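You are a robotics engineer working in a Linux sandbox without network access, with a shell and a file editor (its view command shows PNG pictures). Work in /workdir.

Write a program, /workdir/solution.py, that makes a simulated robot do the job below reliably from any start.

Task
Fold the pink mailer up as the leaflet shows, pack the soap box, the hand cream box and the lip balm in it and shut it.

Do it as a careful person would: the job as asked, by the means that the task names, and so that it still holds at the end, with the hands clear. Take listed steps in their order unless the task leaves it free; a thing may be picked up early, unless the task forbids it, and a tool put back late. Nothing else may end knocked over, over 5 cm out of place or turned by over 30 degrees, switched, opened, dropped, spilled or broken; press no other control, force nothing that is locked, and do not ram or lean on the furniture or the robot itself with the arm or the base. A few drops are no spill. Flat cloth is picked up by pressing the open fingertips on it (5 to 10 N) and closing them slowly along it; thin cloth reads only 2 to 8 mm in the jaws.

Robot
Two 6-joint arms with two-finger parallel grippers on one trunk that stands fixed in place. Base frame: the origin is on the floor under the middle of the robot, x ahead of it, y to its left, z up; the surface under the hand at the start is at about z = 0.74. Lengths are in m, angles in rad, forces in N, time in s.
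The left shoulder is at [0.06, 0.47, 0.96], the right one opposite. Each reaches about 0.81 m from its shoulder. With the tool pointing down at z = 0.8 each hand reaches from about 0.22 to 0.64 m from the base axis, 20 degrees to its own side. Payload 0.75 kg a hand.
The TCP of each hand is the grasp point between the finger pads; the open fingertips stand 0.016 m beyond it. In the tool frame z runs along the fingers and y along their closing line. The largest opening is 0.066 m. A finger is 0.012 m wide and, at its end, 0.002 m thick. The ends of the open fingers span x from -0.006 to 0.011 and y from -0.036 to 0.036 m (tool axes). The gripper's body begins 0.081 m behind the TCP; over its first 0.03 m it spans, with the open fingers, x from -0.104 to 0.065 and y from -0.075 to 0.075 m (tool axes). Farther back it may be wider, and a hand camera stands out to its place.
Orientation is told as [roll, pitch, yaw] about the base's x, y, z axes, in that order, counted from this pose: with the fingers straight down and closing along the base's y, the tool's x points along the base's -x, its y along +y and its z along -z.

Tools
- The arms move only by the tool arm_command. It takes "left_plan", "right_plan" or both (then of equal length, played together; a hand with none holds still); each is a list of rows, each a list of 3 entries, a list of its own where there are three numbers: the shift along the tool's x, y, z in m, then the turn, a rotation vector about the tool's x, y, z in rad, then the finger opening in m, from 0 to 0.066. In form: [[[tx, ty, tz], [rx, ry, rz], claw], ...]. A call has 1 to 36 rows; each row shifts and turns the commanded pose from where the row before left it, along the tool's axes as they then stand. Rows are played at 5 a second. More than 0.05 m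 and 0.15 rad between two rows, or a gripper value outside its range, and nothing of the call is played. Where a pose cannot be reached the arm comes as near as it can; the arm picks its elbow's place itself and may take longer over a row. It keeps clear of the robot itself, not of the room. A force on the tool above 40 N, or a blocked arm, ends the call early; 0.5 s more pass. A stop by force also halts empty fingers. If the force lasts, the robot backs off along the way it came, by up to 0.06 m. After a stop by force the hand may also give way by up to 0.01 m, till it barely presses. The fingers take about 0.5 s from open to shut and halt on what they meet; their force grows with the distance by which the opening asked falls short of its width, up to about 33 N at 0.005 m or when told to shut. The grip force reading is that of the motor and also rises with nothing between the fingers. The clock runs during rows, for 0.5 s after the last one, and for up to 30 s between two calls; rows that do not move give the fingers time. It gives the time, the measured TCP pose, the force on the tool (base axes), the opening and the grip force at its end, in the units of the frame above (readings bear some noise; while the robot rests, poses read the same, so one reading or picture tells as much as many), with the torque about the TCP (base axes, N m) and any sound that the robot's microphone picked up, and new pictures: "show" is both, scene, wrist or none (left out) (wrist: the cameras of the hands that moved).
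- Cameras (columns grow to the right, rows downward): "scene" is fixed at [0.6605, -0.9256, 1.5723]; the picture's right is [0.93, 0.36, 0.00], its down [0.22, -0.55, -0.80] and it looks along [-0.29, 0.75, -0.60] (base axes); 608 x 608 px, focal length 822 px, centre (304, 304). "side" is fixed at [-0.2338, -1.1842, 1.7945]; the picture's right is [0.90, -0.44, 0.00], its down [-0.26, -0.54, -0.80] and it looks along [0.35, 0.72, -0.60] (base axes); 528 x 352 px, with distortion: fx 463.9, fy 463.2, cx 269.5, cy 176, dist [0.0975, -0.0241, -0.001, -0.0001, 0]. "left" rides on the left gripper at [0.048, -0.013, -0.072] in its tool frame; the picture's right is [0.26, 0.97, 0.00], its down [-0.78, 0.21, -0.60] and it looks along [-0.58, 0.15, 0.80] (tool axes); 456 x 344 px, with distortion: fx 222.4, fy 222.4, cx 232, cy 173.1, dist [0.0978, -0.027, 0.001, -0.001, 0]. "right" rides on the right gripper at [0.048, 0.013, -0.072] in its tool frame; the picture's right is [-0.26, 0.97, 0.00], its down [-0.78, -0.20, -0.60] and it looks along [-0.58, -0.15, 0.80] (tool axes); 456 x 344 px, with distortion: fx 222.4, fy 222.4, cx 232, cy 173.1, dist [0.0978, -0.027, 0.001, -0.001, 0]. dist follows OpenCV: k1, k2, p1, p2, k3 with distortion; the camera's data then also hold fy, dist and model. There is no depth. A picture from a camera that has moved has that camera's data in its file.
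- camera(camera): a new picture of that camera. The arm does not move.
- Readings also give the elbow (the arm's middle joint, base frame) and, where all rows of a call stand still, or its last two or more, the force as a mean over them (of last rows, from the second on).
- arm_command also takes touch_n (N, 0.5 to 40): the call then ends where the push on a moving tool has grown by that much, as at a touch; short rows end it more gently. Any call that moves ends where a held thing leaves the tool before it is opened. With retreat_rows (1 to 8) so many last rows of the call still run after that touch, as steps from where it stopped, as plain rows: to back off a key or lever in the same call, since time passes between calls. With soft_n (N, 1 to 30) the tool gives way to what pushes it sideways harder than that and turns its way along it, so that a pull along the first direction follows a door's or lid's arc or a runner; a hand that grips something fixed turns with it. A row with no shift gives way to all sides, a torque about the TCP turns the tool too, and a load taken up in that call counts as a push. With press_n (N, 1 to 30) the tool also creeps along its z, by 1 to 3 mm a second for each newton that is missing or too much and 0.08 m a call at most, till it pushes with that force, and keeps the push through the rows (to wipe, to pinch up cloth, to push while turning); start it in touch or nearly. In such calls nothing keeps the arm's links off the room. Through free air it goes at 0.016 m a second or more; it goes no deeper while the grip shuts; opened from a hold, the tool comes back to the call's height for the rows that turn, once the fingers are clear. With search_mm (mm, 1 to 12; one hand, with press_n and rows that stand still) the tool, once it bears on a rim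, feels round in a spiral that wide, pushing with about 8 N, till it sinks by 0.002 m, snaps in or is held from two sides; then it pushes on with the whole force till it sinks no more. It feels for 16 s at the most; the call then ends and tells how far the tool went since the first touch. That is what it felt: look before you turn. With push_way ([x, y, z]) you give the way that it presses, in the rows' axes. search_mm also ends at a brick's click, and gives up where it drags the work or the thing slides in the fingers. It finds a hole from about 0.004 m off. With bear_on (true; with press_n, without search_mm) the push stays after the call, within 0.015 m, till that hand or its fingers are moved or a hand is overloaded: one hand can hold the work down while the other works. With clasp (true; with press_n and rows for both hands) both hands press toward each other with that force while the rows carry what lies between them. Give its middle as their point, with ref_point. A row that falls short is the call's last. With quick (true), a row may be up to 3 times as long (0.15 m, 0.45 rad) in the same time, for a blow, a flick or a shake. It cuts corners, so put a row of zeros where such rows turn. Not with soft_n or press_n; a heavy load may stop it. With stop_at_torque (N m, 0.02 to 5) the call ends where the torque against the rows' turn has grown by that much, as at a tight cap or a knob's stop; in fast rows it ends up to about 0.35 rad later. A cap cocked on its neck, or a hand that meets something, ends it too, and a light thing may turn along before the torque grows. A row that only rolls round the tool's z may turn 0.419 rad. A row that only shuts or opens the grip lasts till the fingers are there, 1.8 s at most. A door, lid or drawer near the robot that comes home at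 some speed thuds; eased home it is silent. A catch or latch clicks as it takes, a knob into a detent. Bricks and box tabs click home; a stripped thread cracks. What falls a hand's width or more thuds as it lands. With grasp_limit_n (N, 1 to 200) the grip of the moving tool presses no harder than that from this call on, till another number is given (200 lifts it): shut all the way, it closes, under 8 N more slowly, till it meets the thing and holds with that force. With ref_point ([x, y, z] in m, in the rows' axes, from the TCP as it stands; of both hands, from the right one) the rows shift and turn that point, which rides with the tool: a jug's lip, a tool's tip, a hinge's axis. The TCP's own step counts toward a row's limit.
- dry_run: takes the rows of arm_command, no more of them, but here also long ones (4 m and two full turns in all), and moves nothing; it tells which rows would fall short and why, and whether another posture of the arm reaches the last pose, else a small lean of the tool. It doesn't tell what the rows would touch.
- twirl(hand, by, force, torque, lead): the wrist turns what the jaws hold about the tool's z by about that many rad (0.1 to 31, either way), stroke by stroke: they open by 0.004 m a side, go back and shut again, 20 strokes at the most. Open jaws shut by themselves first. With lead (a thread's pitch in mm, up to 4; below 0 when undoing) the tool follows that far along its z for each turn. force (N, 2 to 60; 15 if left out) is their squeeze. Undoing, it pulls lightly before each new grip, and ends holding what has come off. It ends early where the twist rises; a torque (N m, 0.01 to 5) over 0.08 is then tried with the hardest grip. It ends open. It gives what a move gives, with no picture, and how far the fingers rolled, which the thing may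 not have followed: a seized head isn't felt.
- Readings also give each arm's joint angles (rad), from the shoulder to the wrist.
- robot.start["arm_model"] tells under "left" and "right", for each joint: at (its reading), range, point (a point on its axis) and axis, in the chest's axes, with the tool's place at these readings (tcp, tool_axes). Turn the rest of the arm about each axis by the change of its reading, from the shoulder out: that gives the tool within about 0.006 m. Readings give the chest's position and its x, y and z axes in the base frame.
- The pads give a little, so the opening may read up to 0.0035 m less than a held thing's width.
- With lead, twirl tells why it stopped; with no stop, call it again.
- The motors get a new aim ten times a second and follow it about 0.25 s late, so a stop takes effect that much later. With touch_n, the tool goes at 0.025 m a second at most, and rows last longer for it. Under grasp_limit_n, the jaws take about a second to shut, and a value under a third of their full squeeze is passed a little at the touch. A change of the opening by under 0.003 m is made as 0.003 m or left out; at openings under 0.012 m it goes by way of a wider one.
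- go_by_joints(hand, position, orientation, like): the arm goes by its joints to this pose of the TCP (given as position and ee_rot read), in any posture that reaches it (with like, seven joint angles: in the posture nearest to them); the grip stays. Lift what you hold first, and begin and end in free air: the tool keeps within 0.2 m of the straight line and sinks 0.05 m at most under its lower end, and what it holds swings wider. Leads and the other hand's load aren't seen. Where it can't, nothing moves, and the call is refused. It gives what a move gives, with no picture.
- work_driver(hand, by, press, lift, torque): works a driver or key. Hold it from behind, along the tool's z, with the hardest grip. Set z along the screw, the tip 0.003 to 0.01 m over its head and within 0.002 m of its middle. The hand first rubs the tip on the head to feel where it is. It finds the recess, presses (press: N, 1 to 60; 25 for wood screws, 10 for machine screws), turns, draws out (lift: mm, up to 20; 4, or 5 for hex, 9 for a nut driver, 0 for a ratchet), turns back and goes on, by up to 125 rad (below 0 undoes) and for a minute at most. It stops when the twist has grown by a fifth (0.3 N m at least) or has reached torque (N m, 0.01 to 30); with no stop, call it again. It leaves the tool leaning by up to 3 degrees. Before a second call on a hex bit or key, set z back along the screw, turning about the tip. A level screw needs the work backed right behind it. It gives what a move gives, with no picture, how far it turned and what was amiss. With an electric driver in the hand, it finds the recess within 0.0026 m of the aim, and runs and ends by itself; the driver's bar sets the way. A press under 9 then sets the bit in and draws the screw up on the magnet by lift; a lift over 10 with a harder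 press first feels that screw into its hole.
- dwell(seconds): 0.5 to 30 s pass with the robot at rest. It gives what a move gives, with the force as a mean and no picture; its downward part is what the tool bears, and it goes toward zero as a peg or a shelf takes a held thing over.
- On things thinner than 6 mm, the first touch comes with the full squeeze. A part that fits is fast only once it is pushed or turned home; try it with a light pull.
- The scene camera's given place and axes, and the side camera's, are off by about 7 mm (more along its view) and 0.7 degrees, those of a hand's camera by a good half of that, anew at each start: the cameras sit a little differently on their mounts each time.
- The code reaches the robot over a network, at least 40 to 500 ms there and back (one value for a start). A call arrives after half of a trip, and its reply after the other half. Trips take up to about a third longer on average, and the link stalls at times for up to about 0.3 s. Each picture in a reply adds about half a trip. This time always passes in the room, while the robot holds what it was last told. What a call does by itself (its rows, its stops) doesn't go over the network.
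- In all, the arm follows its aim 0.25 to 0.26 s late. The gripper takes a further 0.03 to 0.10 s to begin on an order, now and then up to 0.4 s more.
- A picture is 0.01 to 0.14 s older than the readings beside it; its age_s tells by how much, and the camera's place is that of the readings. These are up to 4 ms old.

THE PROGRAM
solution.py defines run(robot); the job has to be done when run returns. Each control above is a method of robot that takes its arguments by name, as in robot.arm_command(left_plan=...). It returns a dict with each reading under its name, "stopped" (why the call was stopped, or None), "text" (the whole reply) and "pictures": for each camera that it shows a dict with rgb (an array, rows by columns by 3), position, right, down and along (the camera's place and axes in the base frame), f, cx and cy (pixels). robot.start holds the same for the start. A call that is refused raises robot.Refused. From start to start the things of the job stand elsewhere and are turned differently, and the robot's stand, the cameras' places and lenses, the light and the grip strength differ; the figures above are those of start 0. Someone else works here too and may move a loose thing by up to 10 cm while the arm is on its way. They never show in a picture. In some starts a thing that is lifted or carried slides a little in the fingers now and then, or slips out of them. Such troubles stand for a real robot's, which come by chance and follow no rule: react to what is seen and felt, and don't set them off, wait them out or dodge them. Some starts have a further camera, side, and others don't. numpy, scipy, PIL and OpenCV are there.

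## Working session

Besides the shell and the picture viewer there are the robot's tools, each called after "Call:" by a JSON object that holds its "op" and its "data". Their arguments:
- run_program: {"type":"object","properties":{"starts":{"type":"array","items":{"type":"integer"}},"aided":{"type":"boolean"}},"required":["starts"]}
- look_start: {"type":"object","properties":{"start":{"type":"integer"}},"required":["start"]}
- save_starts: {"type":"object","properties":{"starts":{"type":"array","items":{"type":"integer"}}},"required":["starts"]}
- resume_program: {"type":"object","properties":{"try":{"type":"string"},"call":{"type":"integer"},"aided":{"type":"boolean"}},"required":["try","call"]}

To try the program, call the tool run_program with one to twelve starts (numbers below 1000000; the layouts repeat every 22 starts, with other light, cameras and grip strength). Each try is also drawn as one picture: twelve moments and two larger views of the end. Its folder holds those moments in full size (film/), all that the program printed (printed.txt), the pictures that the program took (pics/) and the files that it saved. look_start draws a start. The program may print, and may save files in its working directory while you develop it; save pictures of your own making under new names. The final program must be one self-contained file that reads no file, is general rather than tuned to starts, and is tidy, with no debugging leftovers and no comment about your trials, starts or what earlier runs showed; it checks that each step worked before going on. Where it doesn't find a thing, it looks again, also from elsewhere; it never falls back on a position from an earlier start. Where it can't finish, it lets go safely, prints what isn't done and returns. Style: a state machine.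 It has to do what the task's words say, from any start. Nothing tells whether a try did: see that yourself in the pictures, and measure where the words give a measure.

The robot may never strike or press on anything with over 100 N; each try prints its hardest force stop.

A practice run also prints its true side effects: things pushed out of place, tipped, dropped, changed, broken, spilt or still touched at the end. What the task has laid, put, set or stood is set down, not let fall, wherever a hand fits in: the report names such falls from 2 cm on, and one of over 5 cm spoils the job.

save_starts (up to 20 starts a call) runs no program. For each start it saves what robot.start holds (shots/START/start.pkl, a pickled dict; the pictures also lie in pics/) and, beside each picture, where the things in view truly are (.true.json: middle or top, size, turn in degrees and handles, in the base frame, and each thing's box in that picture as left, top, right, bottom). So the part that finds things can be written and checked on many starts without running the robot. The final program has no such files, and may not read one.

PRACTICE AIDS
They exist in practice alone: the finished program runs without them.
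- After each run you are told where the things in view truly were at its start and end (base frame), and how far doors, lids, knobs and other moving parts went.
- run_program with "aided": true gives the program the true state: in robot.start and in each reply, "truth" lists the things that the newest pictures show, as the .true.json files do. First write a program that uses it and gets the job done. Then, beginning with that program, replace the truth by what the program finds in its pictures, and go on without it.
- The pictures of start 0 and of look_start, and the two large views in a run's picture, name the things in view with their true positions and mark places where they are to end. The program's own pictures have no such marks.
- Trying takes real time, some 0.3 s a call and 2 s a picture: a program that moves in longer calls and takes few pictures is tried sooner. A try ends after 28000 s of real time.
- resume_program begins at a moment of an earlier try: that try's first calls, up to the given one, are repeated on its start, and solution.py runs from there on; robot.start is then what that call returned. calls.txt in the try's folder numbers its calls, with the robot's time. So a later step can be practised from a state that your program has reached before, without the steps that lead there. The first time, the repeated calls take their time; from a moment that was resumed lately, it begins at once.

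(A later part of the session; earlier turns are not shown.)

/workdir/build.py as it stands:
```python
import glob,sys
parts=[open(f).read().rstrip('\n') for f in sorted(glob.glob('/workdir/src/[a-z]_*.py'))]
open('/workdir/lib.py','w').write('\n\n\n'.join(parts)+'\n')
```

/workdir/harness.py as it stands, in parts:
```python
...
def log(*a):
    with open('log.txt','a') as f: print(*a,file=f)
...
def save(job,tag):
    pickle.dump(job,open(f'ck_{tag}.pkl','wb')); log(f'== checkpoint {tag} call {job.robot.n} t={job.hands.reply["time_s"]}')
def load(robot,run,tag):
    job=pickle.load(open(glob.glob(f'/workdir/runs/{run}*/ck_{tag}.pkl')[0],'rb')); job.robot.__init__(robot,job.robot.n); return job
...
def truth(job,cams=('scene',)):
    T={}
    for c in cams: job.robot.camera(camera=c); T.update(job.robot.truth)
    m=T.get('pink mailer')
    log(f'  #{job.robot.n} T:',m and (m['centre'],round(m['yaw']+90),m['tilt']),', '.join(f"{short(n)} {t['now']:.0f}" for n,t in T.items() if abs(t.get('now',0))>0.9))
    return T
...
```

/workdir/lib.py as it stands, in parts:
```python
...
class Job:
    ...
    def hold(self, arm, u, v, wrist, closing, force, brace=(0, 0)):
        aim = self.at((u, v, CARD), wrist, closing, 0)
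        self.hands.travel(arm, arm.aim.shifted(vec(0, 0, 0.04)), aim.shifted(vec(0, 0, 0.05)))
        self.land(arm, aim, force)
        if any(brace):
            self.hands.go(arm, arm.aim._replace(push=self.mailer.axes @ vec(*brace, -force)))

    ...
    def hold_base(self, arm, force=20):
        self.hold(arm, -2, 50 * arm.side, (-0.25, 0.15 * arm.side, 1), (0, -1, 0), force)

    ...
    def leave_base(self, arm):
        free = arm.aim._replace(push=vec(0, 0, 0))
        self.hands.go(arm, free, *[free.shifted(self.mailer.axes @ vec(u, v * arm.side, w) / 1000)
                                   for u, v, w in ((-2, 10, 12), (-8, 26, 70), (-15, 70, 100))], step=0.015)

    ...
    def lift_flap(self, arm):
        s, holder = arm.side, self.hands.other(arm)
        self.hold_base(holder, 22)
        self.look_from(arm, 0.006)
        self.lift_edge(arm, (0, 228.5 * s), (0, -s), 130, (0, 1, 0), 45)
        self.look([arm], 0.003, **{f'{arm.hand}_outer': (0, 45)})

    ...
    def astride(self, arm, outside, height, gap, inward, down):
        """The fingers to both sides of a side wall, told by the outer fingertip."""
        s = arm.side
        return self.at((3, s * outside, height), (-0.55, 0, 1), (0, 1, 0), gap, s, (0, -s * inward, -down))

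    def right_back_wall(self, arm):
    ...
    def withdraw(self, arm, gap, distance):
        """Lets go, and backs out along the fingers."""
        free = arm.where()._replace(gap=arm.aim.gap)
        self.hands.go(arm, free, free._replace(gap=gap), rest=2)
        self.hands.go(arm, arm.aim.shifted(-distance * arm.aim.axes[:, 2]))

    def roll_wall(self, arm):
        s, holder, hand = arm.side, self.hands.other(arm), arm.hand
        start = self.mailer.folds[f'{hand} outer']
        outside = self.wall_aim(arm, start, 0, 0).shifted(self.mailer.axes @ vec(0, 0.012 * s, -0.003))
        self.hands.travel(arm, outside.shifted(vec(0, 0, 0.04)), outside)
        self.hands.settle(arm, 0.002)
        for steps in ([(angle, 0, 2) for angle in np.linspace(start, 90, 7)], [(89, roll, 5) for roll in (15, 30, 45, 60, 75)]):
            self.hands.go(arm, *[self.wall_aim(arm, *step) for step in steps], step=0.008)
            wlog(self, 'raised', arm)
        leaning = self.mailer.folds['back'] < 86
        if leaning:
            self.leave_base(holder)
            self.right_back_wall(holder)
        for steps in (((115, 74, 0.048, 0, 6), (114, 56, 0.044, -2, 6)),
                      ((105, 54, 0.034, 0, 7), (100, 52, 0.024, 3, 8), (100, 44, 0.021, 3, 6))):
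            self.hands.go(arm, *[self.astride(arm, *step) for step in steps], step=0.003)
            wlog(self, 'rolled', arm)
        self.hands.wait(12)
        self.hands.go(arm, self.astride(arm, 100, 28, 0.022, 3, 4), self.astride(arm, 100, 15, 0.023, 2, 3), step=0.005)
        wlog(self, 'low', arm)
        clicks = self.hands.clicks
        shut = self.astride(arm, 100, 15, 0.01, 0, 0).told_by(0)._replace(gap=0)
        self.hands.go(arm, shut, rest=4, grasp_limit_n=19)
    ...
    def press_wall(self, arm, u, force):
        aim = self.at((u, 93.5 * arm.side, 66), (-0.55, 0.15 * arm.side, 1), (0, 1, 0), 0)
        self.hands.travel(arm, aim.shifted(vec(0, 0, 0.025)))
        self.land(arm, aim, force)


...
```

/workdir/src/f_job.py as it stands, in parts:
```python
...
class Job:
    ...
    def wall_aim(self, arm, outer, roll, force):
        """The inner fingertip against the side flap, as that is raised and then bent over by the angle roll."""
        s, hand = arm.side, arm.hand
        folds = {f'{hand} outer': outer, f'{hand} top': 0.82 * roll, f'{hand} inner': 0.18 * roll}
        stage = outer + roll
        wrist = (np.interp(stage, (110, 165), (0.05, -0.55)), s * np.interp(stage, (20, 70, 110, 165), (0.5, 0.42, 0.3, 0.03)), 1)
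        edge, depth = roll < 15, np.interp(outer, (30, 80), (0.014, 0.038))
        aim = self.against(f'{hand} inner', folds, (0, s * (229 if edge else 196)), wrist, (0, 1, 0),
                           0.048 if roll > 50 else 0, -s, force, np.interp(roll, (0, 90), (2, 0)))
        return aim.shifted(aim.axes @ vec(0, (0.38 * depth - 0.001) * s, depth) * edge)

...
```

```bash
cd /workdir && cat src/c_vision.py src/e_eyes.py
```

```text
# ---------------------------------------------------------------- pictures

class View:
    """A picture with its camera, and maps of its colours that do not depend on the light."""

    def __init__(self, picture):
        self.rgb = np.asarray(picture['rgb'])
        axes = np.array([picture['right'], picture['down'], picture['along']], float).T
        self.given = self.pose = np.array(picture['position'], float), Rotation.from_matrix(axes).as_matrix()
        self.focal = vec(picture['f'], picture.get('fy', picture['f']))
        self.centre = vec(picture['cx'], picture['cy'])
        self.dist = np.array(picture.get('dist', np.zeros(5)), float)
        smooth = cv2.GaussianBlur(self.rgb.astype(np.float32), (0, 0), 0.7)
        logs = np.log(smooth + 6)
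        self.bright = smooth.max(axis=2) / np.percentile(smooth.max(axis=2), 90)
        self.dark = self.bright < 0.3
        magenta = logs[..., 0] + logs[..., 2] - 2 * logs[..., 1]
        warm = logs[..., 0] - logs[..., 2]
        grey = (self.bright > 0.55) & (np.abs(magenta) < 0.2) & (np.abs(warm) < 0.4)
        if grey.sum() > 500:
            magenta, warm = magenta - np.median(magenta[grey]), warm - np.median(warm[grey])
        self.magenta, self.warm = magenta, warm
        self.tints = {'mailer': np.clip(magenta / 0.38, 0, 1)}

    def project(self, points, pose=None):
        position, axes = pose or self.pose
        q = (points - position) @ axes
        depth = np.maximum(q[..., 2], 1e-3)
        x, y = q[..., 0] / depth, q[..., 1] / depth
        k1, k2, p1, p2, k3 = self.dist
        r2 = np.minimum(x * x + y * y, 2.5)
        gain = 1 + r2 * (k1 + r2 * (k2 + r2 * k3))
        lens = np.stack([x * gain + (2 * p1 * x * y + p2 * (r2 + 2 * x * x)) * (r2 < 2.5),
                         y * gain + (2 * p2 * x * y + p1 * (r2 + 2 * y * y)) * (r2 < 2.5)], -1)
        return np.clip(lens * self.focal + self.centre, -2e4, 2e4)

    def inside(self, pixels, margin=0):
        rows, cols = self.dark.shape
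        return ((pixels[..., 0] >= margin) & (pixels[..., 0] <= cols - 1 - margin)
                & (pixels[..., 1] >= margin) & (pixels[..., 1] <= rows - 1 - margin))

    def normals(self, points, ways, pose):
        """Pixels of points on lines, and the lines' normals in the picture."""
        pixels = self.project(points, pose)
        along = self.project(points + 0.001 * ways, pose) - pixels
        return pixels, along[:, ::-1] * [1, -1] / (np.linalg.norm(along, axis=1, keepdims=True) + 1e-9)

    def silhouette(self, plates, pose=None, scale=1):
        position, axes = pose or self.pose
        mask = np.zeros(np.multiply(self.dark.shape, scale), np.uint8)
        for plate, R, t in plates:
            sides = np.roll(plate.outline, -1, axis=0) - plate.outline
            dense = (plate.outline[:, None] + sides[:, None] * np.linspace(0, 1, 8, endpoint=False)[:, None])
            for layer in np.linspace(-1, 1, 3 + round(plate.half[2] / 0.0006) // 4 * 4):
                points = (dense.reshape(-1, 3) + layer * plate.half) @ R.T + t
                points = points[(points - position) @ axes[:, 2] > 0.01]
                if len(points) > 2:
                    pixels = (self.project(points, pose) + 0.5) * scale - 0.5
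                    cv2.fillPoly(mask, [np.round(pixels * 8).astype(np.int32)], 1, shift=3)
        return mask


def sample(image, pixels):
    grid = np.asarray(pixels, np.float32)
    flat = grid.reshape(-1, grid.shape[-2], 2)
    values = cv2.remap(np.asarray(image, np.float32), flat, None, cv2.INTER_LINEAR, borderMode=cv2.BORDER_REPLICATE)
    return values.reshape(grid.shape[:-1])


def nudged(pose, change):
    return pose[0] + change[:3], turn(change[3:6]) @ pose[1]


def find_steps(view, tint, blind, pixels, normals, reach):
    """Along each normal, the nearest place where the tint falls away. Gives which were found, and their pixels."""
    steps = np.arange(-reach - 4, reach + 4.1)
    line = pixels[:, None] + steps[:, None] * normals[:, None]
    values, hidden = sample(tint, line), (sample(blind, line) > 0.5) | ~view.inside(line)

    def mean(profile, shifts):
        return sum(profile[:, 4 + k:len(steps) - 4 + k] for k in shifts) / len(shifts)

    drop = mean(values, (-3, -2, -1)) - mean(values, (1, 2, 3))
    usable = (mean(hidden * 1.0, (-4, -3, 3, 4)) == 0) & (drop > 0.45)
    score = np.where(usable, drop - 0.3 * np.abs(steps[4:-4]) / max(reach, 6), -1)
    best, rows = score.argmax(1), np.arange(len(pixels))
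    window = values[rows[:, None], best[:, None] + np.arange(1, 8)]
    high, low = window[:, :2].mean(1), window[:, -2:].mean(1)
    share = np.clip((window - low[:, None]) / np.maximum(high - low, 0.2)[:, None], 0, 1)
    return score[rows, best] > 0, pixels + (steps[best + 4] + share.sum(1) - 3.5)[:, None] * normals


def robust_step(residuals, p, sigmas, reach):
    """One Gauss-Newton step on residuals in pixels, with Gaussian priors about zero.

    Gives the new parameters, their covariance and the number of residuals that agree with them.
    """
    r = residuals(p)
    jacobian = np.stack([(residuals(p + step * 0.01) - r) / 0.01 for step in np.diag(sigmas)], 1)
    move = np.zeros(len(p))
    for scale in (reach / 2, reach / 3, reach / 4, reach / 5):
        weights = 0.3 / (1 + ((r + jacobian @ move) / max(scale, 0.8)) ** 2) ** 2 / max(scale, 1)
        normal = jacobian.T @ (jacobian * weights[:, None]) + np.eye(len(p))
        move = -np.linalg.solve(normal, jacobian.T @ (weights * r) + p / sigmas)
    agree = int((np.abs(r + jacobian @ move) < 1.5).sum())
    return p + move * sigmas, np.linalg.inv(normal) * np.outer(sigmas, sigmas), agree


def rim_points(thing):
    return np.vstack([plate.rim @ R.T + t for plate, R, t in thing.plates()])


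def match_outline(view, thing, pose, reach):
    """Pairs the silhouette of a thing with the picture's edges.

    Gives the indices of the rim points, their outward normals, the pixels found and the number of points in sight.
    """
    plates, points = thing.plates(), rim_points(thing)
    pixels, normals = view.normals(points, np.vstack([plate.ways @ R.T for plate, R, _ in plates]), pose)
    across = pixels[:, None] + vec(-3, -1, 1, 3)[:, None] * normals[:, None]
    cover = sample(view.silhouette(plates, pose, 2), (across + 0.5) * 2 - 0.5) > 0.5
    outward = cover[:, :2].all(1) & ~cover[:, 2:].any(1)
    inward = cover[:, 2:].all(1) & ~cover[:, :2].any(1)
    normals[inward] *= -1
    index = np.flatnonzero((outward | inward) & view.inside(pixels, 4) & ((points - pose[0]) @ pose[1][:, 2] > 0.02))
    if len(index) == 0:
        return index, normals[index], pixels[index], 0
    found, edges = find_steps(view, view.tints[thing.name], view.dark, pixels[index], normals[index], reach)
    in_sight = int((sample(view.dark, across[index]) < 0.5).all(1).sum())
    return index[found], normals[index][found], edges[found], in_sight


class Fit(NamedTuple):
    values: np.ndarray
    covariance: np.ndarray
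    agree: int      # points of the silhouette that lie on an edge
    share: float    # their share of those in sight


def refine(views, state_of, sigmas, reaches=(24, 16, 10, 6, 4, 3)):
    """Fits parameters so that a thing's silhouette meets the pictures'.

    state_of(parameters) gives the thing and one camera pose for each view.
    """
    sigmas = np.asarray(sigmas, float)
    fit = Fit(np.zeros(len(sigmas)), np.diag(sigmas ** 2), 0, 0.0)
    for reach in reaches:
        thing, poses = state_of(fit.values)
        matches = [match_outline(view, thing, pose, reach) for view, pose in zip(views, poses)]

        def residuals(p):
            model, cameras = state_of(p)
            points = rim_points(model)
            return np.concatenate([((view.project(points[index], pose) - edges) * normals).sum(1)
                                   for view, pose, (index, normals, edges, _) in zip(views, cameras, matches)])

        if sum(len(match[0]) for match in matches) >= 8:
            values, covariance, agree = robust_step(residuals, fit.values, sigmas, reach)
            fit = Fit(values, covariance, agree, agree / max(sum(match[3] for match in matches), 1))
    return fit


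def overlap(views, thing):
    """How well a thing's silhouette covers its colour in the views, and nothing else."""
    return sum(((2 * view.tints[thing.name] - 1) * ~view.dark)[view.silhouette(thing.plates()) > 0].sum() for view in views)


def fit_mount(view, pose, gap):
    """How a hand camera sits off its given pose (tool frame), from the outline of the fingertips; None if unseen."""
    lines = (((18.6, 8.8, -20), (11.5, -1.4, 11), 14), ((7, 0, 16), (1.2, 0, 16), 6), ((-1.3, 0, 13), (-6.9, 0, -20), 14))
    points = np.vstack([(np.linspace(a, b, n) + vec(0, gap * 500, 0)) * vec(1, s, 1) / 1000
                        for s in (1, -1) for a, b, n in lines])
    ways = np.vstack([[-s * unit(np.subtract(b, a) * vec(1, s, 1))] * n for s in (1, -1) for a, b, n in lines])
    black = np.clip((0.6 - view.bright) / 0.45, 0, 1)
    sigmas, mount, agree = vec(0.003, 0.003, 0.004, 0.007, 0.007, 0.007), np.zeros(6), 0
    for reach in (24, 18, 12, 8, 5, 3):
        pixels, normals = view.normals(points, ways, nudged(pose, mount))
        found, edges = find_steps(view, black, black < 0, pixels, normals, reach)
        mount, _, agree = robust_step(lambda p: ((view.project(points, nudged(pose, p)) - edges) * normals).sum(1)[found],
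                                      mount, sigmas, reach)
    return mount if agree > 0.8 * len(points) else None


def table_grid(height, cell):
    x, y = np.meshgrid(np.arange(0.0, 0.85, cell), np.arange(-0.6, 0.6, cell), indexing='ij')
    return np.stack([x, y, np.full_like(x, TABLE + height)], -1)


def search_blank(views):
    """The flat blank's rough place: where its outline best covers the pink that the views show on the table."""
    cell, reach = 0.005, 64
    grid = table_grid(CARD / 1000, cell)
    evidence = np.zeros(grid.shape[:2], np.float32)
    for view in views:
        pixels = view.project(grid)
        evidence += (2 * sample(view.tints['mailer'], pixels) - 1) * view.inside(pixels) * (1 - sample(view.dark, pixels))
    evidence = np.pad(np.clip(evidence, -1, 1), reach)
    best, blank = 0, None
    for yaw in range(-180, 180, 3):
        shape = np.zeros((2 * reach + 1, 2 * reach + 1), np.uint8)
        for plate, R, t in Mailer(0, 0, yaw).plates():
            cv2.fillPoly(shape, [np.round((plate.outline @ R.T + t)[:, 1::-1] / cell + reach).astype(np.int32)], 1)
        template = (2.0 * shape - cv2.dilate(shape, np.ones((13, 13)))).astype(np.float32)
        score = cv2.matchTemplate(evidence, template, cv2.TM_CCORR) / shape.sum()
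        if score.max() > best:
            best, blank = score.max(), Mailer(*grid[np.unravel_index(score.argmax(), score.shape)][:2], yaw)
    return blank if best > 0.6 else None
# ---------------------------------------------------------------- looking

PLAY = np.radians([0.15, 0.2, 0.2, 0.7, 0.5, 0.5])


class Eyes:
    """Takes pictures and keeps the cameras' true poses."""

    def __init__(self, robot, hands):
        self.robot, self.hands = robot, hands
        self.room = {name: None for name in ('scene', 'side') if name in robot.start['pictures']}
        self.in_tool = {}
        for arm in hands.left, hands.right:
            tcp, axes, _ = arm.forward(arm.joints)
            position, camera = View(robot.start['pictures'][arm.hand]).given
            self.in_tool[arm] = (position - tcp) @ axes, axes.T @ camera

    def from_room(self):
        views = []
        for name, pose in self.room.items():
            views.append(View(self.robot.camera(camera=name)['pictures'][name]))
            views[-1].name, views[-1].arm, views[-1].pose = name, None, pose or views[-1].given
        return views

    def from_hand(self, arm):
        reply = self.robot.camera(camera=arm.hand)
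        view = View(reply['pictures'][arm.hand])
        tcp, axes, _ = arm.forward(arm.joints)
        view.name, view.arm, view.joints, view.gap = arm.hand, arm, arm.joints, arm.gap
        view.in_tool = (view.given[0] - tcp) @ axes, axes.T @ view.given[1]
        view.pose = self.hand_camera(view, arm.offsets)
        return view

    @staticmethod
    def hand_camera(view, offsets):
        tcp, axes, _ = view.arm.forward(view.joints + offsets)
        position, turned = nudged(view.in_tool, view.arm.mount)
        return tcp + axes @ position, axes @ turned

    def calibrate(self, views, blank):
        """Measures the errors of arms and cameras against the flat blank. Gives the blank's place, or None."""
        arms = self.hands.left, self.hands.right
        for arm in arms:
            mounts = [fit_mount(view, view.in_tool, view.gap) for view in views if view.arm is arm]
            mounts = [mount for mount in mounts if mount is not None]
            if not mounts:
                return None
            arm.mount = np.median(mounts, axis=0)
        measured = []
        for view in views:
            rough = self.hand_camera(view, view.arm.offsets) if view.arm else view.given
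            sigmas = [0.012] * 3 + [0.05 if view.arm else 0.015] * 3
            reaches = (40, 30, 24, 16, 10, 6, 4, 3) if view.arm else (20, 14, 10, 6, 4, 3)
            fit = refine([view], lambda p: (blank, [nudged(rough, p)]), sigmas, reaches)
            if fit.share > 0.6 and fit.agree > 60:
                if view.arm:
                    tcp, _, jacobian = view.arm.forward(view.joints)
                    jacobian[:3] += np.cross(jacobian[3:].T, rough[0] - tcp).T
                    spread = (jacobian * PLAY ** 2) @ jacobian.T + np.diag([0.0007] * 3 + [0.002] * 3) ** 2
                else:
                    spread = np.diag([0.008] * 3 + [0.012] * 3) ** 2
                whiten = np.linalg.inv(np.linalg.cholesky(fit.covariance + spread))
                measured.append((view, nudged(rough, fit.values), whiten))
        if any(sum(view.arm is arm for view, _, _ in measured) < 3 for arm in arms):
            return None

        def carried(pose, change):
            return blank.origin + vec(*change[:2], 0) + rz(change[2]) @ (pose[0] - blank.origin), rz(change[2]) @ pose[1]

        def residuals(x):
            offsets = dict(zip(arms, (x[3:9], x[9:15])))
            out = [x[3:] / np.radians(2)]
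            for view, pose, whiten in measured:
                model = self.hand_camera(view, offsets[view.arm]) if view.arm else view.given
                seen = carried(pose, x)
                out.append(whiten @ np.r_[model[0] - seen[0], rotvec_of(model[1] @ seen[1].T)])
            for arm in arms:
                joints = np.mean([view.joints for view in views if view.arm is arm], axis=0)
                out.append(arm.forward(joints)[2][:3] @ offsets[arm] / 0.006)
            return np.concatenate(out)

        x = least_squares(residuals, np.zeros(15), loss='soft_l1', f_scale=2, x_scale='jac').x
        for arm, offsets in zip(arms, (x[3:9], x[9:15])):
            arm.calibrated = offsets
            arm.set_offsets(offsets)
        self.room.update({view.name: carried(pose, x) for view, pose, _ in measured if not view.arm})
        return blank.moved(*x[:3])

    def track(self, views, mailer, slack=0.01, folds=None):
        """Fits the mailer's place (known within slack, m) and the named folds (each known within a range of degrees)."""
        folds = folds or {}
        first = 3 + len(folds)
        for name, (low, high) in folds.items():
            if high - low > 30:
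                mailer = max((mailer.folded({name: angle}) for angle in np.arange(low, high + 1, 6.0)),
                             key=lambda guess: overlap(views, guess))

        def state_of(p):
            changes = p[first:].reshape(-1, 6)
            poses = [self.hand_camera(view, view.arm.calibrated + change) if view.arm else nudged(view.pose, change)
                     for view, change in zip(views, changes)]
            return mailer.moved(*p[:3]).folded({name: mailer.folds[name] + d for name, d in zip(folds, p[3:])}), poses

        sigmas = [slack, slack, slack * 400] + [min(10, (high - low) / 2) for low, high in folds.values()]
        for view in views:
            sigmas += list(PLAY) if view.arm else [0.001] * 6 if self.room[view.name] else [0.008] * 6
        fit = refine(views, state_of, sigmas, (30, 22, 16, 10, 6, 4, 3))
        found, poses = state_of(fit.values)
        for view, pose, change in zip(views, poses, fit.values[first:].reshape(-1, 6)):
            view.pose = pose
            if view.arm and fit.share > 0.6:
                view.arm.set_offsets(view.arm.calibrated + change)
        return found, fit
```

```bash
cd /workdir && cat harness.py dry.py t9.py solution.py last.sh; grep -n "^def " clear.py; cat t12.py
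```

```text
"""dev only: counts calls, logs, checkpoints, truth"""
import sys,os,pickle,copy,time,numpy as np,cv2,glob
np.set_printoptions(precision=1,suppress=True,linewidth=220)
def log(*a):
    with open('log.txt','a') as f: print(*a,file=f)
class Spy:
    def __init__(s,robot,n=0): s.r=robot; s.n=n; s.start=robot.start; s.Refused=robot.Refused; s.last=robot.start; s.truth={}; s.all={}
    def __getstate__(s): return {'n':s.n}
    def __getattr__(s,k):
        if k.startswith('__') or k=='r': raise AttributeError(k)
        f=getattr(s.r,k)
        def g(**kw):
            r=f(**kw); s.n+=1; s.last=r
            if r.get('stopped'): log(f'  #{s.n} STOP',r['stopped'][:90],r.get('left_wrist_force'),r.get('right_wrist_force'))
            for l in r['text'].split('\n'):
                if any(w in l for w in ('short','sound','click','heard')): log(f'  #{s.n} !',l[:200])
            if r.get('pictures'): s.truth={t['name']:t for t in r.get('truth') or []}
            if k!='camera': s.all={}
            if r.get('pictures'): s.all.update(s.truth)
            return r
        return g
def save(job,tag):
    pickle.dump(job,open(f'ck_{tag}.pkl','wb')); log(f'== checkpoint {tag} call {job.robot.n} t={job.hands.reply["time_s"]}')
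def load(robot,run,tag):
    job=pickle.load(open(glob.glob(f'/workdir/runs/{run}*/ck_{tag}.pkl')[0],'rb')); job.robot.__init__(robot,job.robot.n); return job
def short(n): return n.replace('pink mailer ','').replace('left ','L.').replace('right ','R.').replace(' wall','').replace('wall ','')
def truth(job,cams=('scene',)):
    T={}
    for c in cams: job.robot.camera(camera=c); T.update(job.robot.truth)
    m=T.get('pink mailer')
    log(f'  #{job.robot.n} T:',m and (m['centre'],round(m['yaw']+90),m['tilt']),', '.join(f"{short(n)} {t['now']:.0f}" for n,t in T.items() if abs(t.get('now',0))>0.9))
    return T
def st(job,tag,*arms):
    for a in arms:
        w=a.where(a.aim.finger); log(f'#{job.robot.n} {tag}',a.hand[0],'tip',job.mailer.local(w.point),'lag',a.lag()@job.mailer.axes*1000,'F',a.force,'gap %.1f'%(a.gap*1000))

NAMES={'front':'front wall','back':'back wall','lid':'lid','tuck':'tuck flap'}
for h in('left','right'):
    for a,b in(('front ear','front ear'),('back ear','back ear'),('outer','outer wall'),('top','wall top'),('inner','inner wall'),('wing','lid wing')): NAMES[f'{h} {a}']=f'{h} {b}'
def seen(job,fit,views):
    import lib
    T=job.robot.all; m=job.mailer; t=T.get('pink mailer'); s=''
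    if t: s='err %.0f %.0f %.0f|'%((m.x-t['centre'][0])*1000,(m.y-t['centre'][1])*1000,m.yaw-t['yaw']-90)
    for n,v in m.folds.items():
        t=T.get('pink mailer '+NAMES.get(n,'?'))
        if abs(v)>3 or t and abs(t['now'])>3: s+=f" {short(n)} {v:.0f}/"+(f"{t['now']:.0f}" if t else '?')
    log(f'  #{job.robot.n} SEEN %.3f %.3f %.0f share %.2f n %d'%(m.x,m.y,m.yaw,fit.share,fit.agree),s)
    ims=[]
    for v in views:
        im=np.ascontiguousarray(v.rgb[:,:,::-1]); k=2 if v.arm else 1.5; im=cv2.resize(im,None,fx=k,fy=k)
        for plate,R,t in m.plates():
            o=plate.outline; d=(o[:,None]+(np.roll(o,-1,0)-o)[:,None]*np.linspace(0,1,6)[:,None]).reshape(-1,3)
            cv2.polylines(im,[np.round(((v.project(d@R.T+t)+.5)*k-.5)*8).astype(np.int32)],True,(0,255,0),1,cv2.LINE_AA,3)
        cv2.imwrite(f'seen_{job.robot.n:03d}_{v.name}.jpg',im)
    pickle.dump((views,m,dict(T)),open(f'views_{job.robot.n:03d}.pkl','wb'))
def wall(j,tag,arm):
    j.robot.camera(camera=arm.hand); t=dict(j.robot.truth); j.robot.camera(camera='scene'); t.update(j.robot.truth); h=arm.hand
    a=[t.get('pink mailer '+n,{}).get('now',np.nan) for n in(h+' outer wall',h+' wall top',h+' inner wall','front wall','back wall')]
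    log(j.robot.n,tag,np.array(a),'roll %.1f'%(a[1]+a[2]),'gap %.1f'%(arm.gap*1e3),'grip',j.hands.reply[h+'_grasp_force'],'F',arm.force,'tip',j.mailer.local(arm.where(arm.aim.finger).point))
"""offline: plays Job methods with a perfect arm; reports reach, joints, clearances"""
import lib,pickle,numpy as np,harness,inspect,clear
from lib import *
np.set_printoptions(precision=0,suppress=True,linewidth=220)
lib.wlog=lib.st=lib.truth=lib.save=lib.seen=lambda *a,**k:None; lib.log=lambda *a:None
class Fake:
    def __init__(s,start): s.start=start
VERB=0; STATE={}; TRACE=[]; LIMIT=6
_folded=Mailer.folded; _init=Aim.__new__
def make(x=.39,y=0,yaw=0,folds=None,start=9):
    j=Job(Fake(pickle.load(open(f'/workdir/shots/{start}/start.pkl','rb')))); j.mailer=Mailer(x,y,yaw,folds); H=j.hands
    for name in('on','against'):
        if hasattr(j,name):
            def wrap(f):
                def g(panel,folds,*a,**k):
                    aim=f(panel,folds,*a,**k); STATE[id(aim.axes)]=(aim.axes,j.mailer.folded(folds),panel); return aim
                return g
            setattr(j,name,wrap(getattr(j,name)))
    def play(paths,step=.03,rest=0,**k):
        f=[x for x in inspect.stack()[1:] if x.function not in('go','travel','play','settle')][0]
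        res={a:dict(miss=0,Q=[],C={}) for a in paths}
        for aims in zip(*paths.values()):
            a0={arm:arm.aim for arm in paths}
            for i in range(1,5):
                for arm,aim in zip(paths,aims): arm.command(a0[arm].toward(aim,i/4))
                for arm,aim in zip(paths,aims):
                    r=res[arm]; r['Q'].append(arm.wanted); r['miss']=max(r['miss'],arm.miss(arm.aim,arm.wanted))
                    s=STATE.get(id(aim.axes))
                    if i==4 or (i==2 and not s):
                        m=s[1] if s else j.mailer; TRACE.append((f.function,arm.hand,arm.aim,m))
                        for kk,v in clear.clearances(arm.aim,m,H.other(arm).aim).items(): r['C'][kk]=min(v,r['C'].get(kk,999))
        for arm,r in res.items():
            arm.joints=arm.wanted.copy(); arm.gap=arm.aim.gap; Q=np.degrees(r['Q'])
            C={k:v for k,v in r['C'].items() if v<(LIMIT+8 if k.endswith(('hand','platform','table','caddy')) else LIMIT) and ('tip' not in k or v<-1 or 'hand' in k)}
            bad=r['miss']>.001 or np.abs(Q[:,4]).min()<14 or C
            if bad or VERB: print(f'{f.function}:{f.lineno}',arm.hand[0],'MISS %.0f'%(r['miss']*1e3) if r['miss']>.001 else '',Q[-1],'Q6 %.0f'%np.abs(Q[:,4]).min() if np.abs(Q[:,4]).min()<20 else '',harness.short(clear.worst(C,5,True)))
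    H.play=play; H.wait=lambda s:None; H.settle=lambda *a,**k:None; j.look=lambda *a,**k:None
    H.play({a:[j.parked(a)] for a in (j.left,j.right)})
    return j
import dry
from lib import *
j=dry.make(.397,.003,0,{'front':88,'back':70,'lid':-4,'left wing':10,'left back ear':86,'left front ear':87,'right back ear':80,'right front ear':88})
for a in j.left,j.right:
    j.lift_flap(a); j.mailer=j.mailer.folded({a.hand+' outer':15}); j.roll_wall(a); print()
import sys; sys.path.insert(0,'/workdir')
from lib import *
from harness import *
def run(robot):
    j=load(robot,'054','slid'); L,R=j.left,j.right; H=j.hands
    H.go(L,L.where()._replace(gap=0)); H.go(L,L.aim._replace(gap=.02),rest=2)
    H.go(L,L.aim.shifted(vec(0,0,.075))); wall(j,'left',L)
    H.go(R,R.aim._replace(push=vec(0,0,0)),R.aim._replace(push=vec(0,0,0),gap=.03),rest=2)
    H.go(R,R.aim.shifted(-.07*R.aim.axes[:,2])); wall(j,'R off',R); truth(j,('scene','left'))
    j.mailer=j.mailer.folded({'left outer':90,'left top':85,'left inner':95,'left front ear':90,'left back ear':90,'front':88,'back':88})
    j.look_around(.01,back=(75,95)); save(j,'locked')
    j.hold(L,0,94,(-.45,.2,1),(0,1,0),5) if 0 else None
    a=j.at((0,93.5,66),(-.5,.15,1),(0,1,0),0)
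    H.travel(L,a.shifted(vec(0,0,.06))); j.land(L,a,15); st(j,'on top',L); wall(j,'15',L)
    j.bear(L,(0,0,-28)); wall(j,'28',L)
    j.let_go(L); wall(j,'off',L)
#!/bin/bash
# usage: last.sh [cols] [h] [n] [glob] -> log and montage of the last run's pictures
D=$(ls -dt runs/*/ | head -1); echo $D; cat $D/log.txt 2>/dev/null | cut -c1-220
F=$(ls $D/${4:-pics/*scene.png} | grep -v /000_ | tail -${3:-12}); [ -n "$F" ] && python3 mont.py v/a.png ${1:-3} ${2:-400} $F
5:def _hex(c,n=(5,5,7)):
13:def _box(x,y,z,n=(6,6,4)): return _hex([(a,b,c) for c in z for a in x for b in y],n)
18:def parts(aim):
24:def plate_dist(P,plate,R,t):
30:def clearances(aim,mailer,other=None,skip=()):
45:def worst(c,n=4,tips=False):
47:def reach(arm,aim):
50:def best_pose(arm,make_aim,x0,scale,samples,skip=(),n=400,cap=25,seed=0):
66:def best_path(arm,make,x0,scale,skip=(),n=200,cap=15,seed=0,soft=()):
83:def harness_short(s): return s.replace('left ','L.').replace('right ','R.')
84:def cl(a): return (np.cos(np.radians(a)),np.sin(np.radians(a)),0)
import dry,clear
from lib import *
F={'front':88,'back':90,'left wing':10,'left back ear':90,'left front ear':90,'right back ear':82,'right front ear':88,'left outer':90,'left top':75,'left inner':105,'lid':-4}
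j=dry.make(.397,.003,0,F); L,R=j.left,j.right
def Ra(x): return j.at((x[0],93,68),(x[1],x[2],1),clear.cl(x[3]),0)
for (u,w,p,c) in ((2,16,-.55,1),(-15,30,-.55,1),(-20,32,-.45,-1)):
    La=j.at((u,94.8,w),(p,0,1),(0,c,0),.01)
    print('L',clear.worst({k:v for k,v in clear.clearances(La,j.mailer).items() if 'left' not in k or 'wing' in k},3),clear.reach(L,La))
    for c0 in (90,-90,30,150):
        clear.best_path(R,lambda x:[(Ra(x),j.mailer,La)],[min(25,30),-.3,-1.2,c0],np.array([8,.3,.5,30]),n=150,skip=('left top','left inner','left outer','left back ear','left front ear'))
```

```bash
cd /workdir && cat clear.py; python3 t9.py | cut -c1-200
```

```text
"""dev only: clearances between gripper parts and the mailer, table, platform, other hand"""
import numpy as np,pickle,cv2
from lib import *
np.set_printoptions(precision=0,suppress=True,linewidth=220)
def _hex(c,n=(5,5,7)):
    c=np.array(c,float).reshape(2,2,2,3); out=[]
    for k,a in enumerate(np.linspace(0,1,n[2])):
        for i,b in enumerate(np.linspace(0,1,n[0])):
            for j,d in enumerate(np.linspace(0,1,n[1])):
                if k in(0,n[2]-1) or i in(0,n[0]-1) or j in(0,n[1]-1):
                    p=c[0]*(1-a)+c[1]*a; p=p[0]*(1-b)+p[1]*b; out.append(p[0]*(1-d)+p[1]*d)
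    return np.array(out)
def _box(x,y,z,n=(6,6,4)): return _hex([(a,b,c) for c in z for a in x for b in y],n)
FING=_hex([(x,y,16) for x in(-1,9) for y in(0,2)]+[(x,y,-42) for x in(-28,22) for y in(0,24)],(5,3,13))
ROOT=_box((-28,22),(0,24),(-42,-66),(5,3,4))
FIX={'rail':_box((-32,25),(-75,75),(-66,-95),(6,14,4)),'cam':_box((25,65),(-30,30),(-70,-110),(5,6,5)),
     'brk':_box((-104,-32),(-22,22),(-92,-130),(8,5,5)),'wrist':_box((-32,32),(-35,35),(-95,-230),(6,6,12))}
def parts(aim):
    g=aim.gap*500; P={}
    for s,n in((1,'f+'),(-1,'f-')):
        F=(np.vstack([FING,ROOT])+(0,g,0))*(1,s,1); P[n+'tip']=F[F[:,2]>4]; P[n]=F[F[:,2]<=4]
    P.update(FIX)
    return {k:v/1000@aim.axes.T+aim.tcp for k,v in P.items()}
def plate_dist(P,plate,R,t):
    q=(P-t)@R; o=plate.outline[:,:2]; e=np.roll(o,-1,0)-o; d=q[:,None,:2]-o
    s=np.clip((d*e).sum(-1)/(e*e).sum(-1),0,1); d2=np.linalg.norm(d-s[...,None]*e,axis=-1).min(1)
    cr=((o[:,1]>q[:,None,1])!=(np.roll(o,-1,0)[:,1]>q[:,None,1]))&(q[:,None,0]<o[:,0]+e[:,0]*(q[:,None,1]-o[:,1])/(e[:,1]+1e-12))
    d2=np.where(cr.sum(1)%2,0,d2); dz=np.abs(q[:,2])-plate.half[2]
    return np.where(d2>0,np.hypot(d2,np.maximum(dz,0)),dz)
def clearances(aim,mailer,other=None,skip=()):
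    P=parts(aim); out={}
    for name,(R,t) in mailer.frames().items():
        for k,p in P.items():
            if (k,name) in skip or name in skip or k in skip: continue
            out[f'{k}|{name}']=plate_dist(p,PANELS[name][3],R,t).min()*1000
    for k,p in P.items():
        if 'tip' not in k and k not in('f+','f-'): out[f'{k}|table']=(p[:,2].min()-TABLE)*1000
        out[f'{k}|caddy']=np.max([np.abs(p[:,0]-.375)-.07,p[:,1]+.335,p[:,2]-TABLE-.15],axis=0).min()*1000
        out[f'{k}|platform']=np.maximum(p[:,0]-.18,p[:,2]-.83).min()*1000
    if other is not None:
        from scipy.spatial import cKDTree
        O=cKDTree(np.vstack(list(parts(other).values())))
        for k,p in P.items(): out[f'{k}|hand']=O.query(p)[0].min()*1000
    return out
def worst(c,n=4,tips=False):
    return ', '.join(f'{k} {v:.0f}' for k,v in sorted(((k,v) for k,v in c.items() if tips or 'tip' not in k),key=lambda x:x[1])[:n])
def reach(arm,aim):
    q=arm.posture(aim); return np.degrees(q),round(1000*arm.miss(aim,q))

def best_pose(arm,make_aim,x0,scale,samples,skip=(),n=400,cap=25,seed=0):
    """random search of the parameters of make_aim for the largest clearance over samples [(mailer, other aim)]"""
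    rng=np.random.default_rng(seed); q0=arm.posture(make_aim(np.array(x0,float)))
    def score(x):
        aim=make_aim(x); q=arm.inverse(aim,q0); C={}
        for m,o in samples:
            for k,v in clearances(aim,m,o,skip).items():
                if 'tip' not in k or 'hand' in k: C[k]=min(v-(8 if k.endswith(('hand','platform','table','caddy')) else 0),C.get(k,999))
        v=np.array(list(C.values()))
        return min(v.min(),cap)-0.05*np.clip(cap-v,0,None).sum()-3000*max(0,arm.miss(aim,q)-.0003)-max(0,22-abs(np.degrees(q[4])))-max(0,45-np.degrees(q[2]))*.3-.5*np.sum(((x-x0)/scale)**2),C,q
    x=np.array(x0,float); x0=x.copy(); b=score(x)
    for i in range(n):
        y=x+rng.normal(size=len(x))*scale*(1-i/n)**2*(rng.random(len(x))<.6); s=score(y)
        if s[0]>b[0]: x,b=y,s
    print(np.round(x,2).tolist(),'score %.0f'%b[0],worst(b[1],5,True),np.degrees(b[2])); return x

def best_path(arm,make,x0,scale,skip=(),n=200,cap=15,seed=0,soft=()):
    """make(x) -> [(aim, mailer, other aim)]; random search for the largest clearance"""
    rng=np.random.default_rng(seed); q0=arm.posture(make(np.array(x0,float))[0][0])
    def score(x):
        C={}; q=q0; pen=0; Q=[]
        for aim,m,o in make(x):
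            q=arm.inverse(aim,q); Q.append(np.degrees(q))
            pen=max(pen,3000*max(0,arm.miss(aim,q)-.0003)+max(0,22-abs(Q[-1][4]))+max(0,45-Q[-1][2])*.3+max(0,abs(Q[-1][5])-160)+max(0,abs(Q[-1][3])-160))
            for k,v in clearances(aim,m,o,skip).items():
                if 'tip' not in k or 'hand' in k: C[k]=min(v-(10 if k.endswith(('hand','platform','table','caddy')) else 0)+(cap-2 if k.startswith('f') and k.split('|')[1] in soft else 0),C.get(k,999))
        v=np.array(list(C.values()))
        return min(v.min(),cap)-0.05*np.clip(cap-v,0,None).sum()-pen-.3*np.sum(((x-x0)/scale)**2),C,Q
    x=np.array(x0,float); x0=x.copy(); b=score(x)
    for i in range(n):
        y=x+rng.normal(size=len(x))*scale*(1-i/n)**1.5*(rng.random(len(x))<.6); s=score(y)
        if s[0]>b[0]: x,b=y,s
    print(np.round(x,2).tolist(),'score %.0f'%b[0],harness_short(worst(b[1],4,True)),b[2][0],b[2][-1],flush=True); return x
def harness_short(s): return s.replace('left ','L.').replace('right ','R.')
def cl(a): return (np.cos(np.radians(a)),np.sin(np.radians(a)),0)
land:773 r  [  55.   43.   86.  -11.   36. -119.]  f+tip|base -1, f-tip|base -1, rail|front 5
bear:767 r  [  55.   43.   86.  -11.   36. -119.]  f+tip|base -1, f-tip|base -1, rail|front 5
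roll_wall:1078 l  [40. 30. 92. 22. 50. 27.]  f-|L.inner -1, f+|L.inner 5
roll_wall:1078 l  [ 57.  30.  97. -36.  41.  82.]  f-tip|L.inner -1, f-|L.inner 3
leave_base:986 r  [  51.   22.  102.   -8.   41. -125.]  f+tip|base -1, f-tip|base -1, f+|R.front ear 2, rail|front 5
right_back_wall:1058 r  [ 49.  38.  84. -14.  46.  54.]  f+tip|R.back ear -2, f-tip|R.back ear -2, f+|R.back ear -1, f-|R.back ear -1
right_back_wall:1060 r  [ 57.  36.  99. -55.  35.  97.]  f+tip|R.back ear -1, f-tip|R.back ear -1, f+|R.back ear -1, f-|R.back ear -1
roll_wall:1086 l  [ 58.  35.  96. -40.  40.  86.]  f+|L.front ear 2
roll_wall:1089 l  [ 58.  39.  96. -43.  37.  90.]  f+|L.back ear 0, f+|L.front ear 1
roll_wall:1093 l  [ 57.  38.  97. -43.  36.  91.]  f+|L.front ear -1, f+tip|L.back ear -1, f+tip|L.front ear -1, f-|L.front ear -1, f+|L.back ear 0
roll_wall:1095 l  [ 57.  39.  97. -44.  35.  92.]  f+tip|L.front ear -1, f+tip|L.back ear -1, f+|L.front ear -1, f-|L.front ear -1, f+|L.back ear 0
withdraw:1068 l  [ 57.  39.  97. -44.  35.  92.]  f+tip|L.outer -1, f+tip|L.front ear -1, f+tip|L.back ear -1, f+|L.front ear -1, f-|L.front ear -1
land:773 l  [ 55.  28. 103. -39.  31.  84.]  f+tip|L.top -1, f-tip|L.inner -1, f-tip|L.top -1
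bear:767 l  [ 55.  28. 103. -39.  31.  84.]  f+tip|L.top -1, f-tip|L.inner -1, f-tip|L.top -1
withdraw:1068 l  [ 55.  28. 103. -39.  31.  84.]  f+tip|L.top -1, f-tip|L.inner -1, f-tip|L.top -1
withdraw:1068 r  [ 57.  36.  99. -55.  35.  97.]  f-tip|R.back ear -1, f-|R.back ear -1, f+|R.back ear 2

land:773 l  [  54.   42.   88.  -11.   36. -119.]  f-tip|base -1, f+tip|base -1, rail|L.outer 3, rail|L.top 4, rail|L.inner 5
bear:767 l  [  54.   42.   88.  -11.   36. -119.]  f-tip|base -1, f+tip|base -1, rail|L.outer 3, rail|L.top 4, rail|L.inner 5
roll_wall:1075 r  [ 22.  30. 114.  46.  37. -15.]  rail|caddy -14, wrist|caddy 0
roll_wall:1078 r  [41. 30. 91. 22. 50. 28.]  rail|caddy -2, f+|R.inner -1, f-|R.inner 5, wrist|caddy 7
roll_wall:1078 r  [ 58.  31.  96. -35.  41.  82.]  f+tip|R.inner -1, brk|tuck -1, f+|R.inner 3
roll_wall:1086 r  [ 58.  34.  95. -38.  41.  85.]  rail|hand 10
roll_wall:1086 r  [ 58.  36.  95. -39.  40.  86.]  f-|R.front ear 2, rail|hand 5
roll_wall:1089 r  [ 58.  39.  94. -42.  38.  90.]  f-tip|R.back ear -1, f-|R.back ear 0, f-|R.front ear 2, rail|hand 2
roll_wall:1093 r  [ 58.  39.  96. -43.  37.  90.]  f+|R.front ear -1, f-|R.front ear -1, f-|R.back ear 0, rail|hand 5
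roll_wall:1095 r  [ 58.  40.  96. -44.  36.  92.]  f+|R.front ear -1, f-|R.front ear -1, f-|R.back ear 0, rail|front 4, cam|front 6
withdraw:1068 r  [ 58.  40.  96. -44.  36.  92.]  f-tip|R.outer -1, f+|R.front ear -1, f-|R.front ear -1, f-|R.back ear 0, rail|front 4
withdraw:1069 r  [ 62.  28. 101. -38.  44.  88.]  rail|hand 12
land:773 r  [ 56.  29. 102. -38.  31.  84.]  f-tip|R.top -1, f+tip|R.inner -1, f+tip|R.top -1
bear:767 r  [ 56.  29. 102. -38.  31.  84.]  f-tip|R.top -1, f+tip|R.inner -1, f+tip|R.top -1
withdraw:1068 r  [ 56.  29. 102. -38.  31.  84.]  f-tip|R.top -1, f+tip|R.inner -1, f+tip|R.top -1
leave_base:986 l  [  50.   21.  103.   -8.   41. -125.]  f-tip|base -1, f+tip|base -1, f-|L.inner -1, f-|L.top -0, f-|L.front ear 1
```

```bash
cd /workdir && python3 - <<'E'
import re
p='src/f_job.py'; s=open(p).read()
s=s.replace("self.hold(arm, -2, 50 * arm.side, (-0.25, 0.15 * arm.side, 1), (0, -1, 0), force)","self.hold(arm, 3, 50 * arm.side, (-0.25, 0.07 * arm.side, 1), (0, -1, 0), force)")
s=s.replace("((-2, 10, 12), (-8, 26, 70), (-15, 70, 100))","((-6, 10, 30), (-12, 26, 62), (-18, 60, 90))")
s=s.replace("""        leaning = self.mailer.folds['back'] < 86
        if leaning:
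            self.leave_base(holder)
            self.right_back_wall(holder)
""","""        first = self.mailer.folds[f'{holder.hand} outer'] < 45
        self.leave_base(holder)
        if first:
            self.right_back_wall(holder)
        else:
            self.press_wall(holder, 0, 15)
""")
s=s.replace("""        if leaning:
            self.withdraw(holder, 0.03, 0.07)
        else:
            self.leave_base(holder)
""","""        self.withdraw(holder, 0.03 if first else 0, 0.07)
""")
s=s.replace("(3, s * outside, height)","(6, s * outside, height)")
open(p,'w').write(s)
E
python3 build.py; sed -i 's/dry.make(.397,.003/dry.make(.397,.025/' t9.py; python3 t9.py | grep -v "^land\|^bear" | sed 's/, f[+-]\(tip\)\?|[LR].\(front\|back\) ear -\?[0-9]*//g' | grep "hand\|rail\|cam\|brk\|wrist\|MISS\|leave" | cut -c1-170
cat > solution.py <<'E'
import sys; sys.path.insert(0,'/workdir')
from lib import *
from harness import *
def run(robot):
    j=load(robot,'055','locked'); L,R=j.left,j.right; H=j.hands; H.clicks=0
    truth(j,('scene','left','right'))
    j.lift_flap(R); save(j,'flap2')
    log('clicks',j.roll_wall(R)); save(j,'box')
E
```

```text
leave_base:986 r  [  54.   29.   92.  -12.   49. -119.]  f+tip|base -1, f-tip|base -1, rail|hand 12
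roll_wall:1075 r  [ 25.  31. 112.  45.  37. -11.]  rail|caddy 8, wrist|caddy 12
roll_wall:1078 r  [ 59.  34.  91. -34.  44.  81.]  f+tip|R.inner -1, brk|tuck -1, f+|R.inner 3
leave_base:986 l  [  50.   23.  102.  -12.   43. -122.]  f-tip|base -1, f+tip|base -1, rail|L.top 5, rail|hand 12
roll_wall:1097 r  [ 59.  43.  90. -41.  39.  89.]  f+|R.front ear -1, cam|front 3, rail|R.front ear 6
```

```bash
cd /workdir && sed -i 's/np.interp(stage, (110, 165), (0.05, -0.55))/np.interp(stage, (100, 145), (0.05, -0.55))/; s/(6, s \* outside, height), (-0.55, 0, 1)/(6, s * outside, height), (-0.5, 0, 1)/' src/f_job.py; python3 build.py;  python3 t9.py | grep -v "^land\|^bear" | sed 's/, f[+-]\(tip\)\?|[LR].\(front\|back\) ear -\?[0-9]*//g' | grep "hand\|rail\|cam\|brk\|wrist\|MISS\|leave\|Q6" | cut -c1-170
```

```text
leave_base:986 r  [  54.   29.   92.  -12.   49. -119.]  f+tip|base -1, f-tip|base -1, rail|hand 12
roll_wall:1091 l  [ 55.  37.  99. -40.  35.  86.]  f+|L.back ear 0, brk|L.wing 5
roll_wall:1097 l  [ 54.  37. 101. -42.  33.  88.]  f+tip|L.back ear -1, brk|L.wing 1
roll_wall:1075 r  [ 25.  31. 112.  45.  37. -11.]  rail|caddy 8, wrist|caddy 12
leave_base:986 l  [  50.   23.  102.  -12.   43. -122.]  f-tip|base -1, f+tip|base -1, rail|L.top 5, rail|hand 12
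roll_wall:1091 r  [ 58.  42.  87. -35.  41.  83.]  f-tip|R.back ear -1, brk|lid 5, brk|R.wing 5
roll_wall:1095 r  [ 58.  42.  89. -36.  40.  84.]  f-|R.back ear -1, brk|lid 5
roll_wall:1097 r  [ 58.  43.  89. -37.  39.  85.]  f-|R.back ear -1, brk|lid 4, brk|R.wing 4
```

```bash
cd /workdir && sed -i 's/(6, s \* outside, height), (-0.5, 0, 1)/(5, s * outside, height), (-0.53, 0, 1)/' src/f_job.py; python3 build.py
```

```text
(no output)
```

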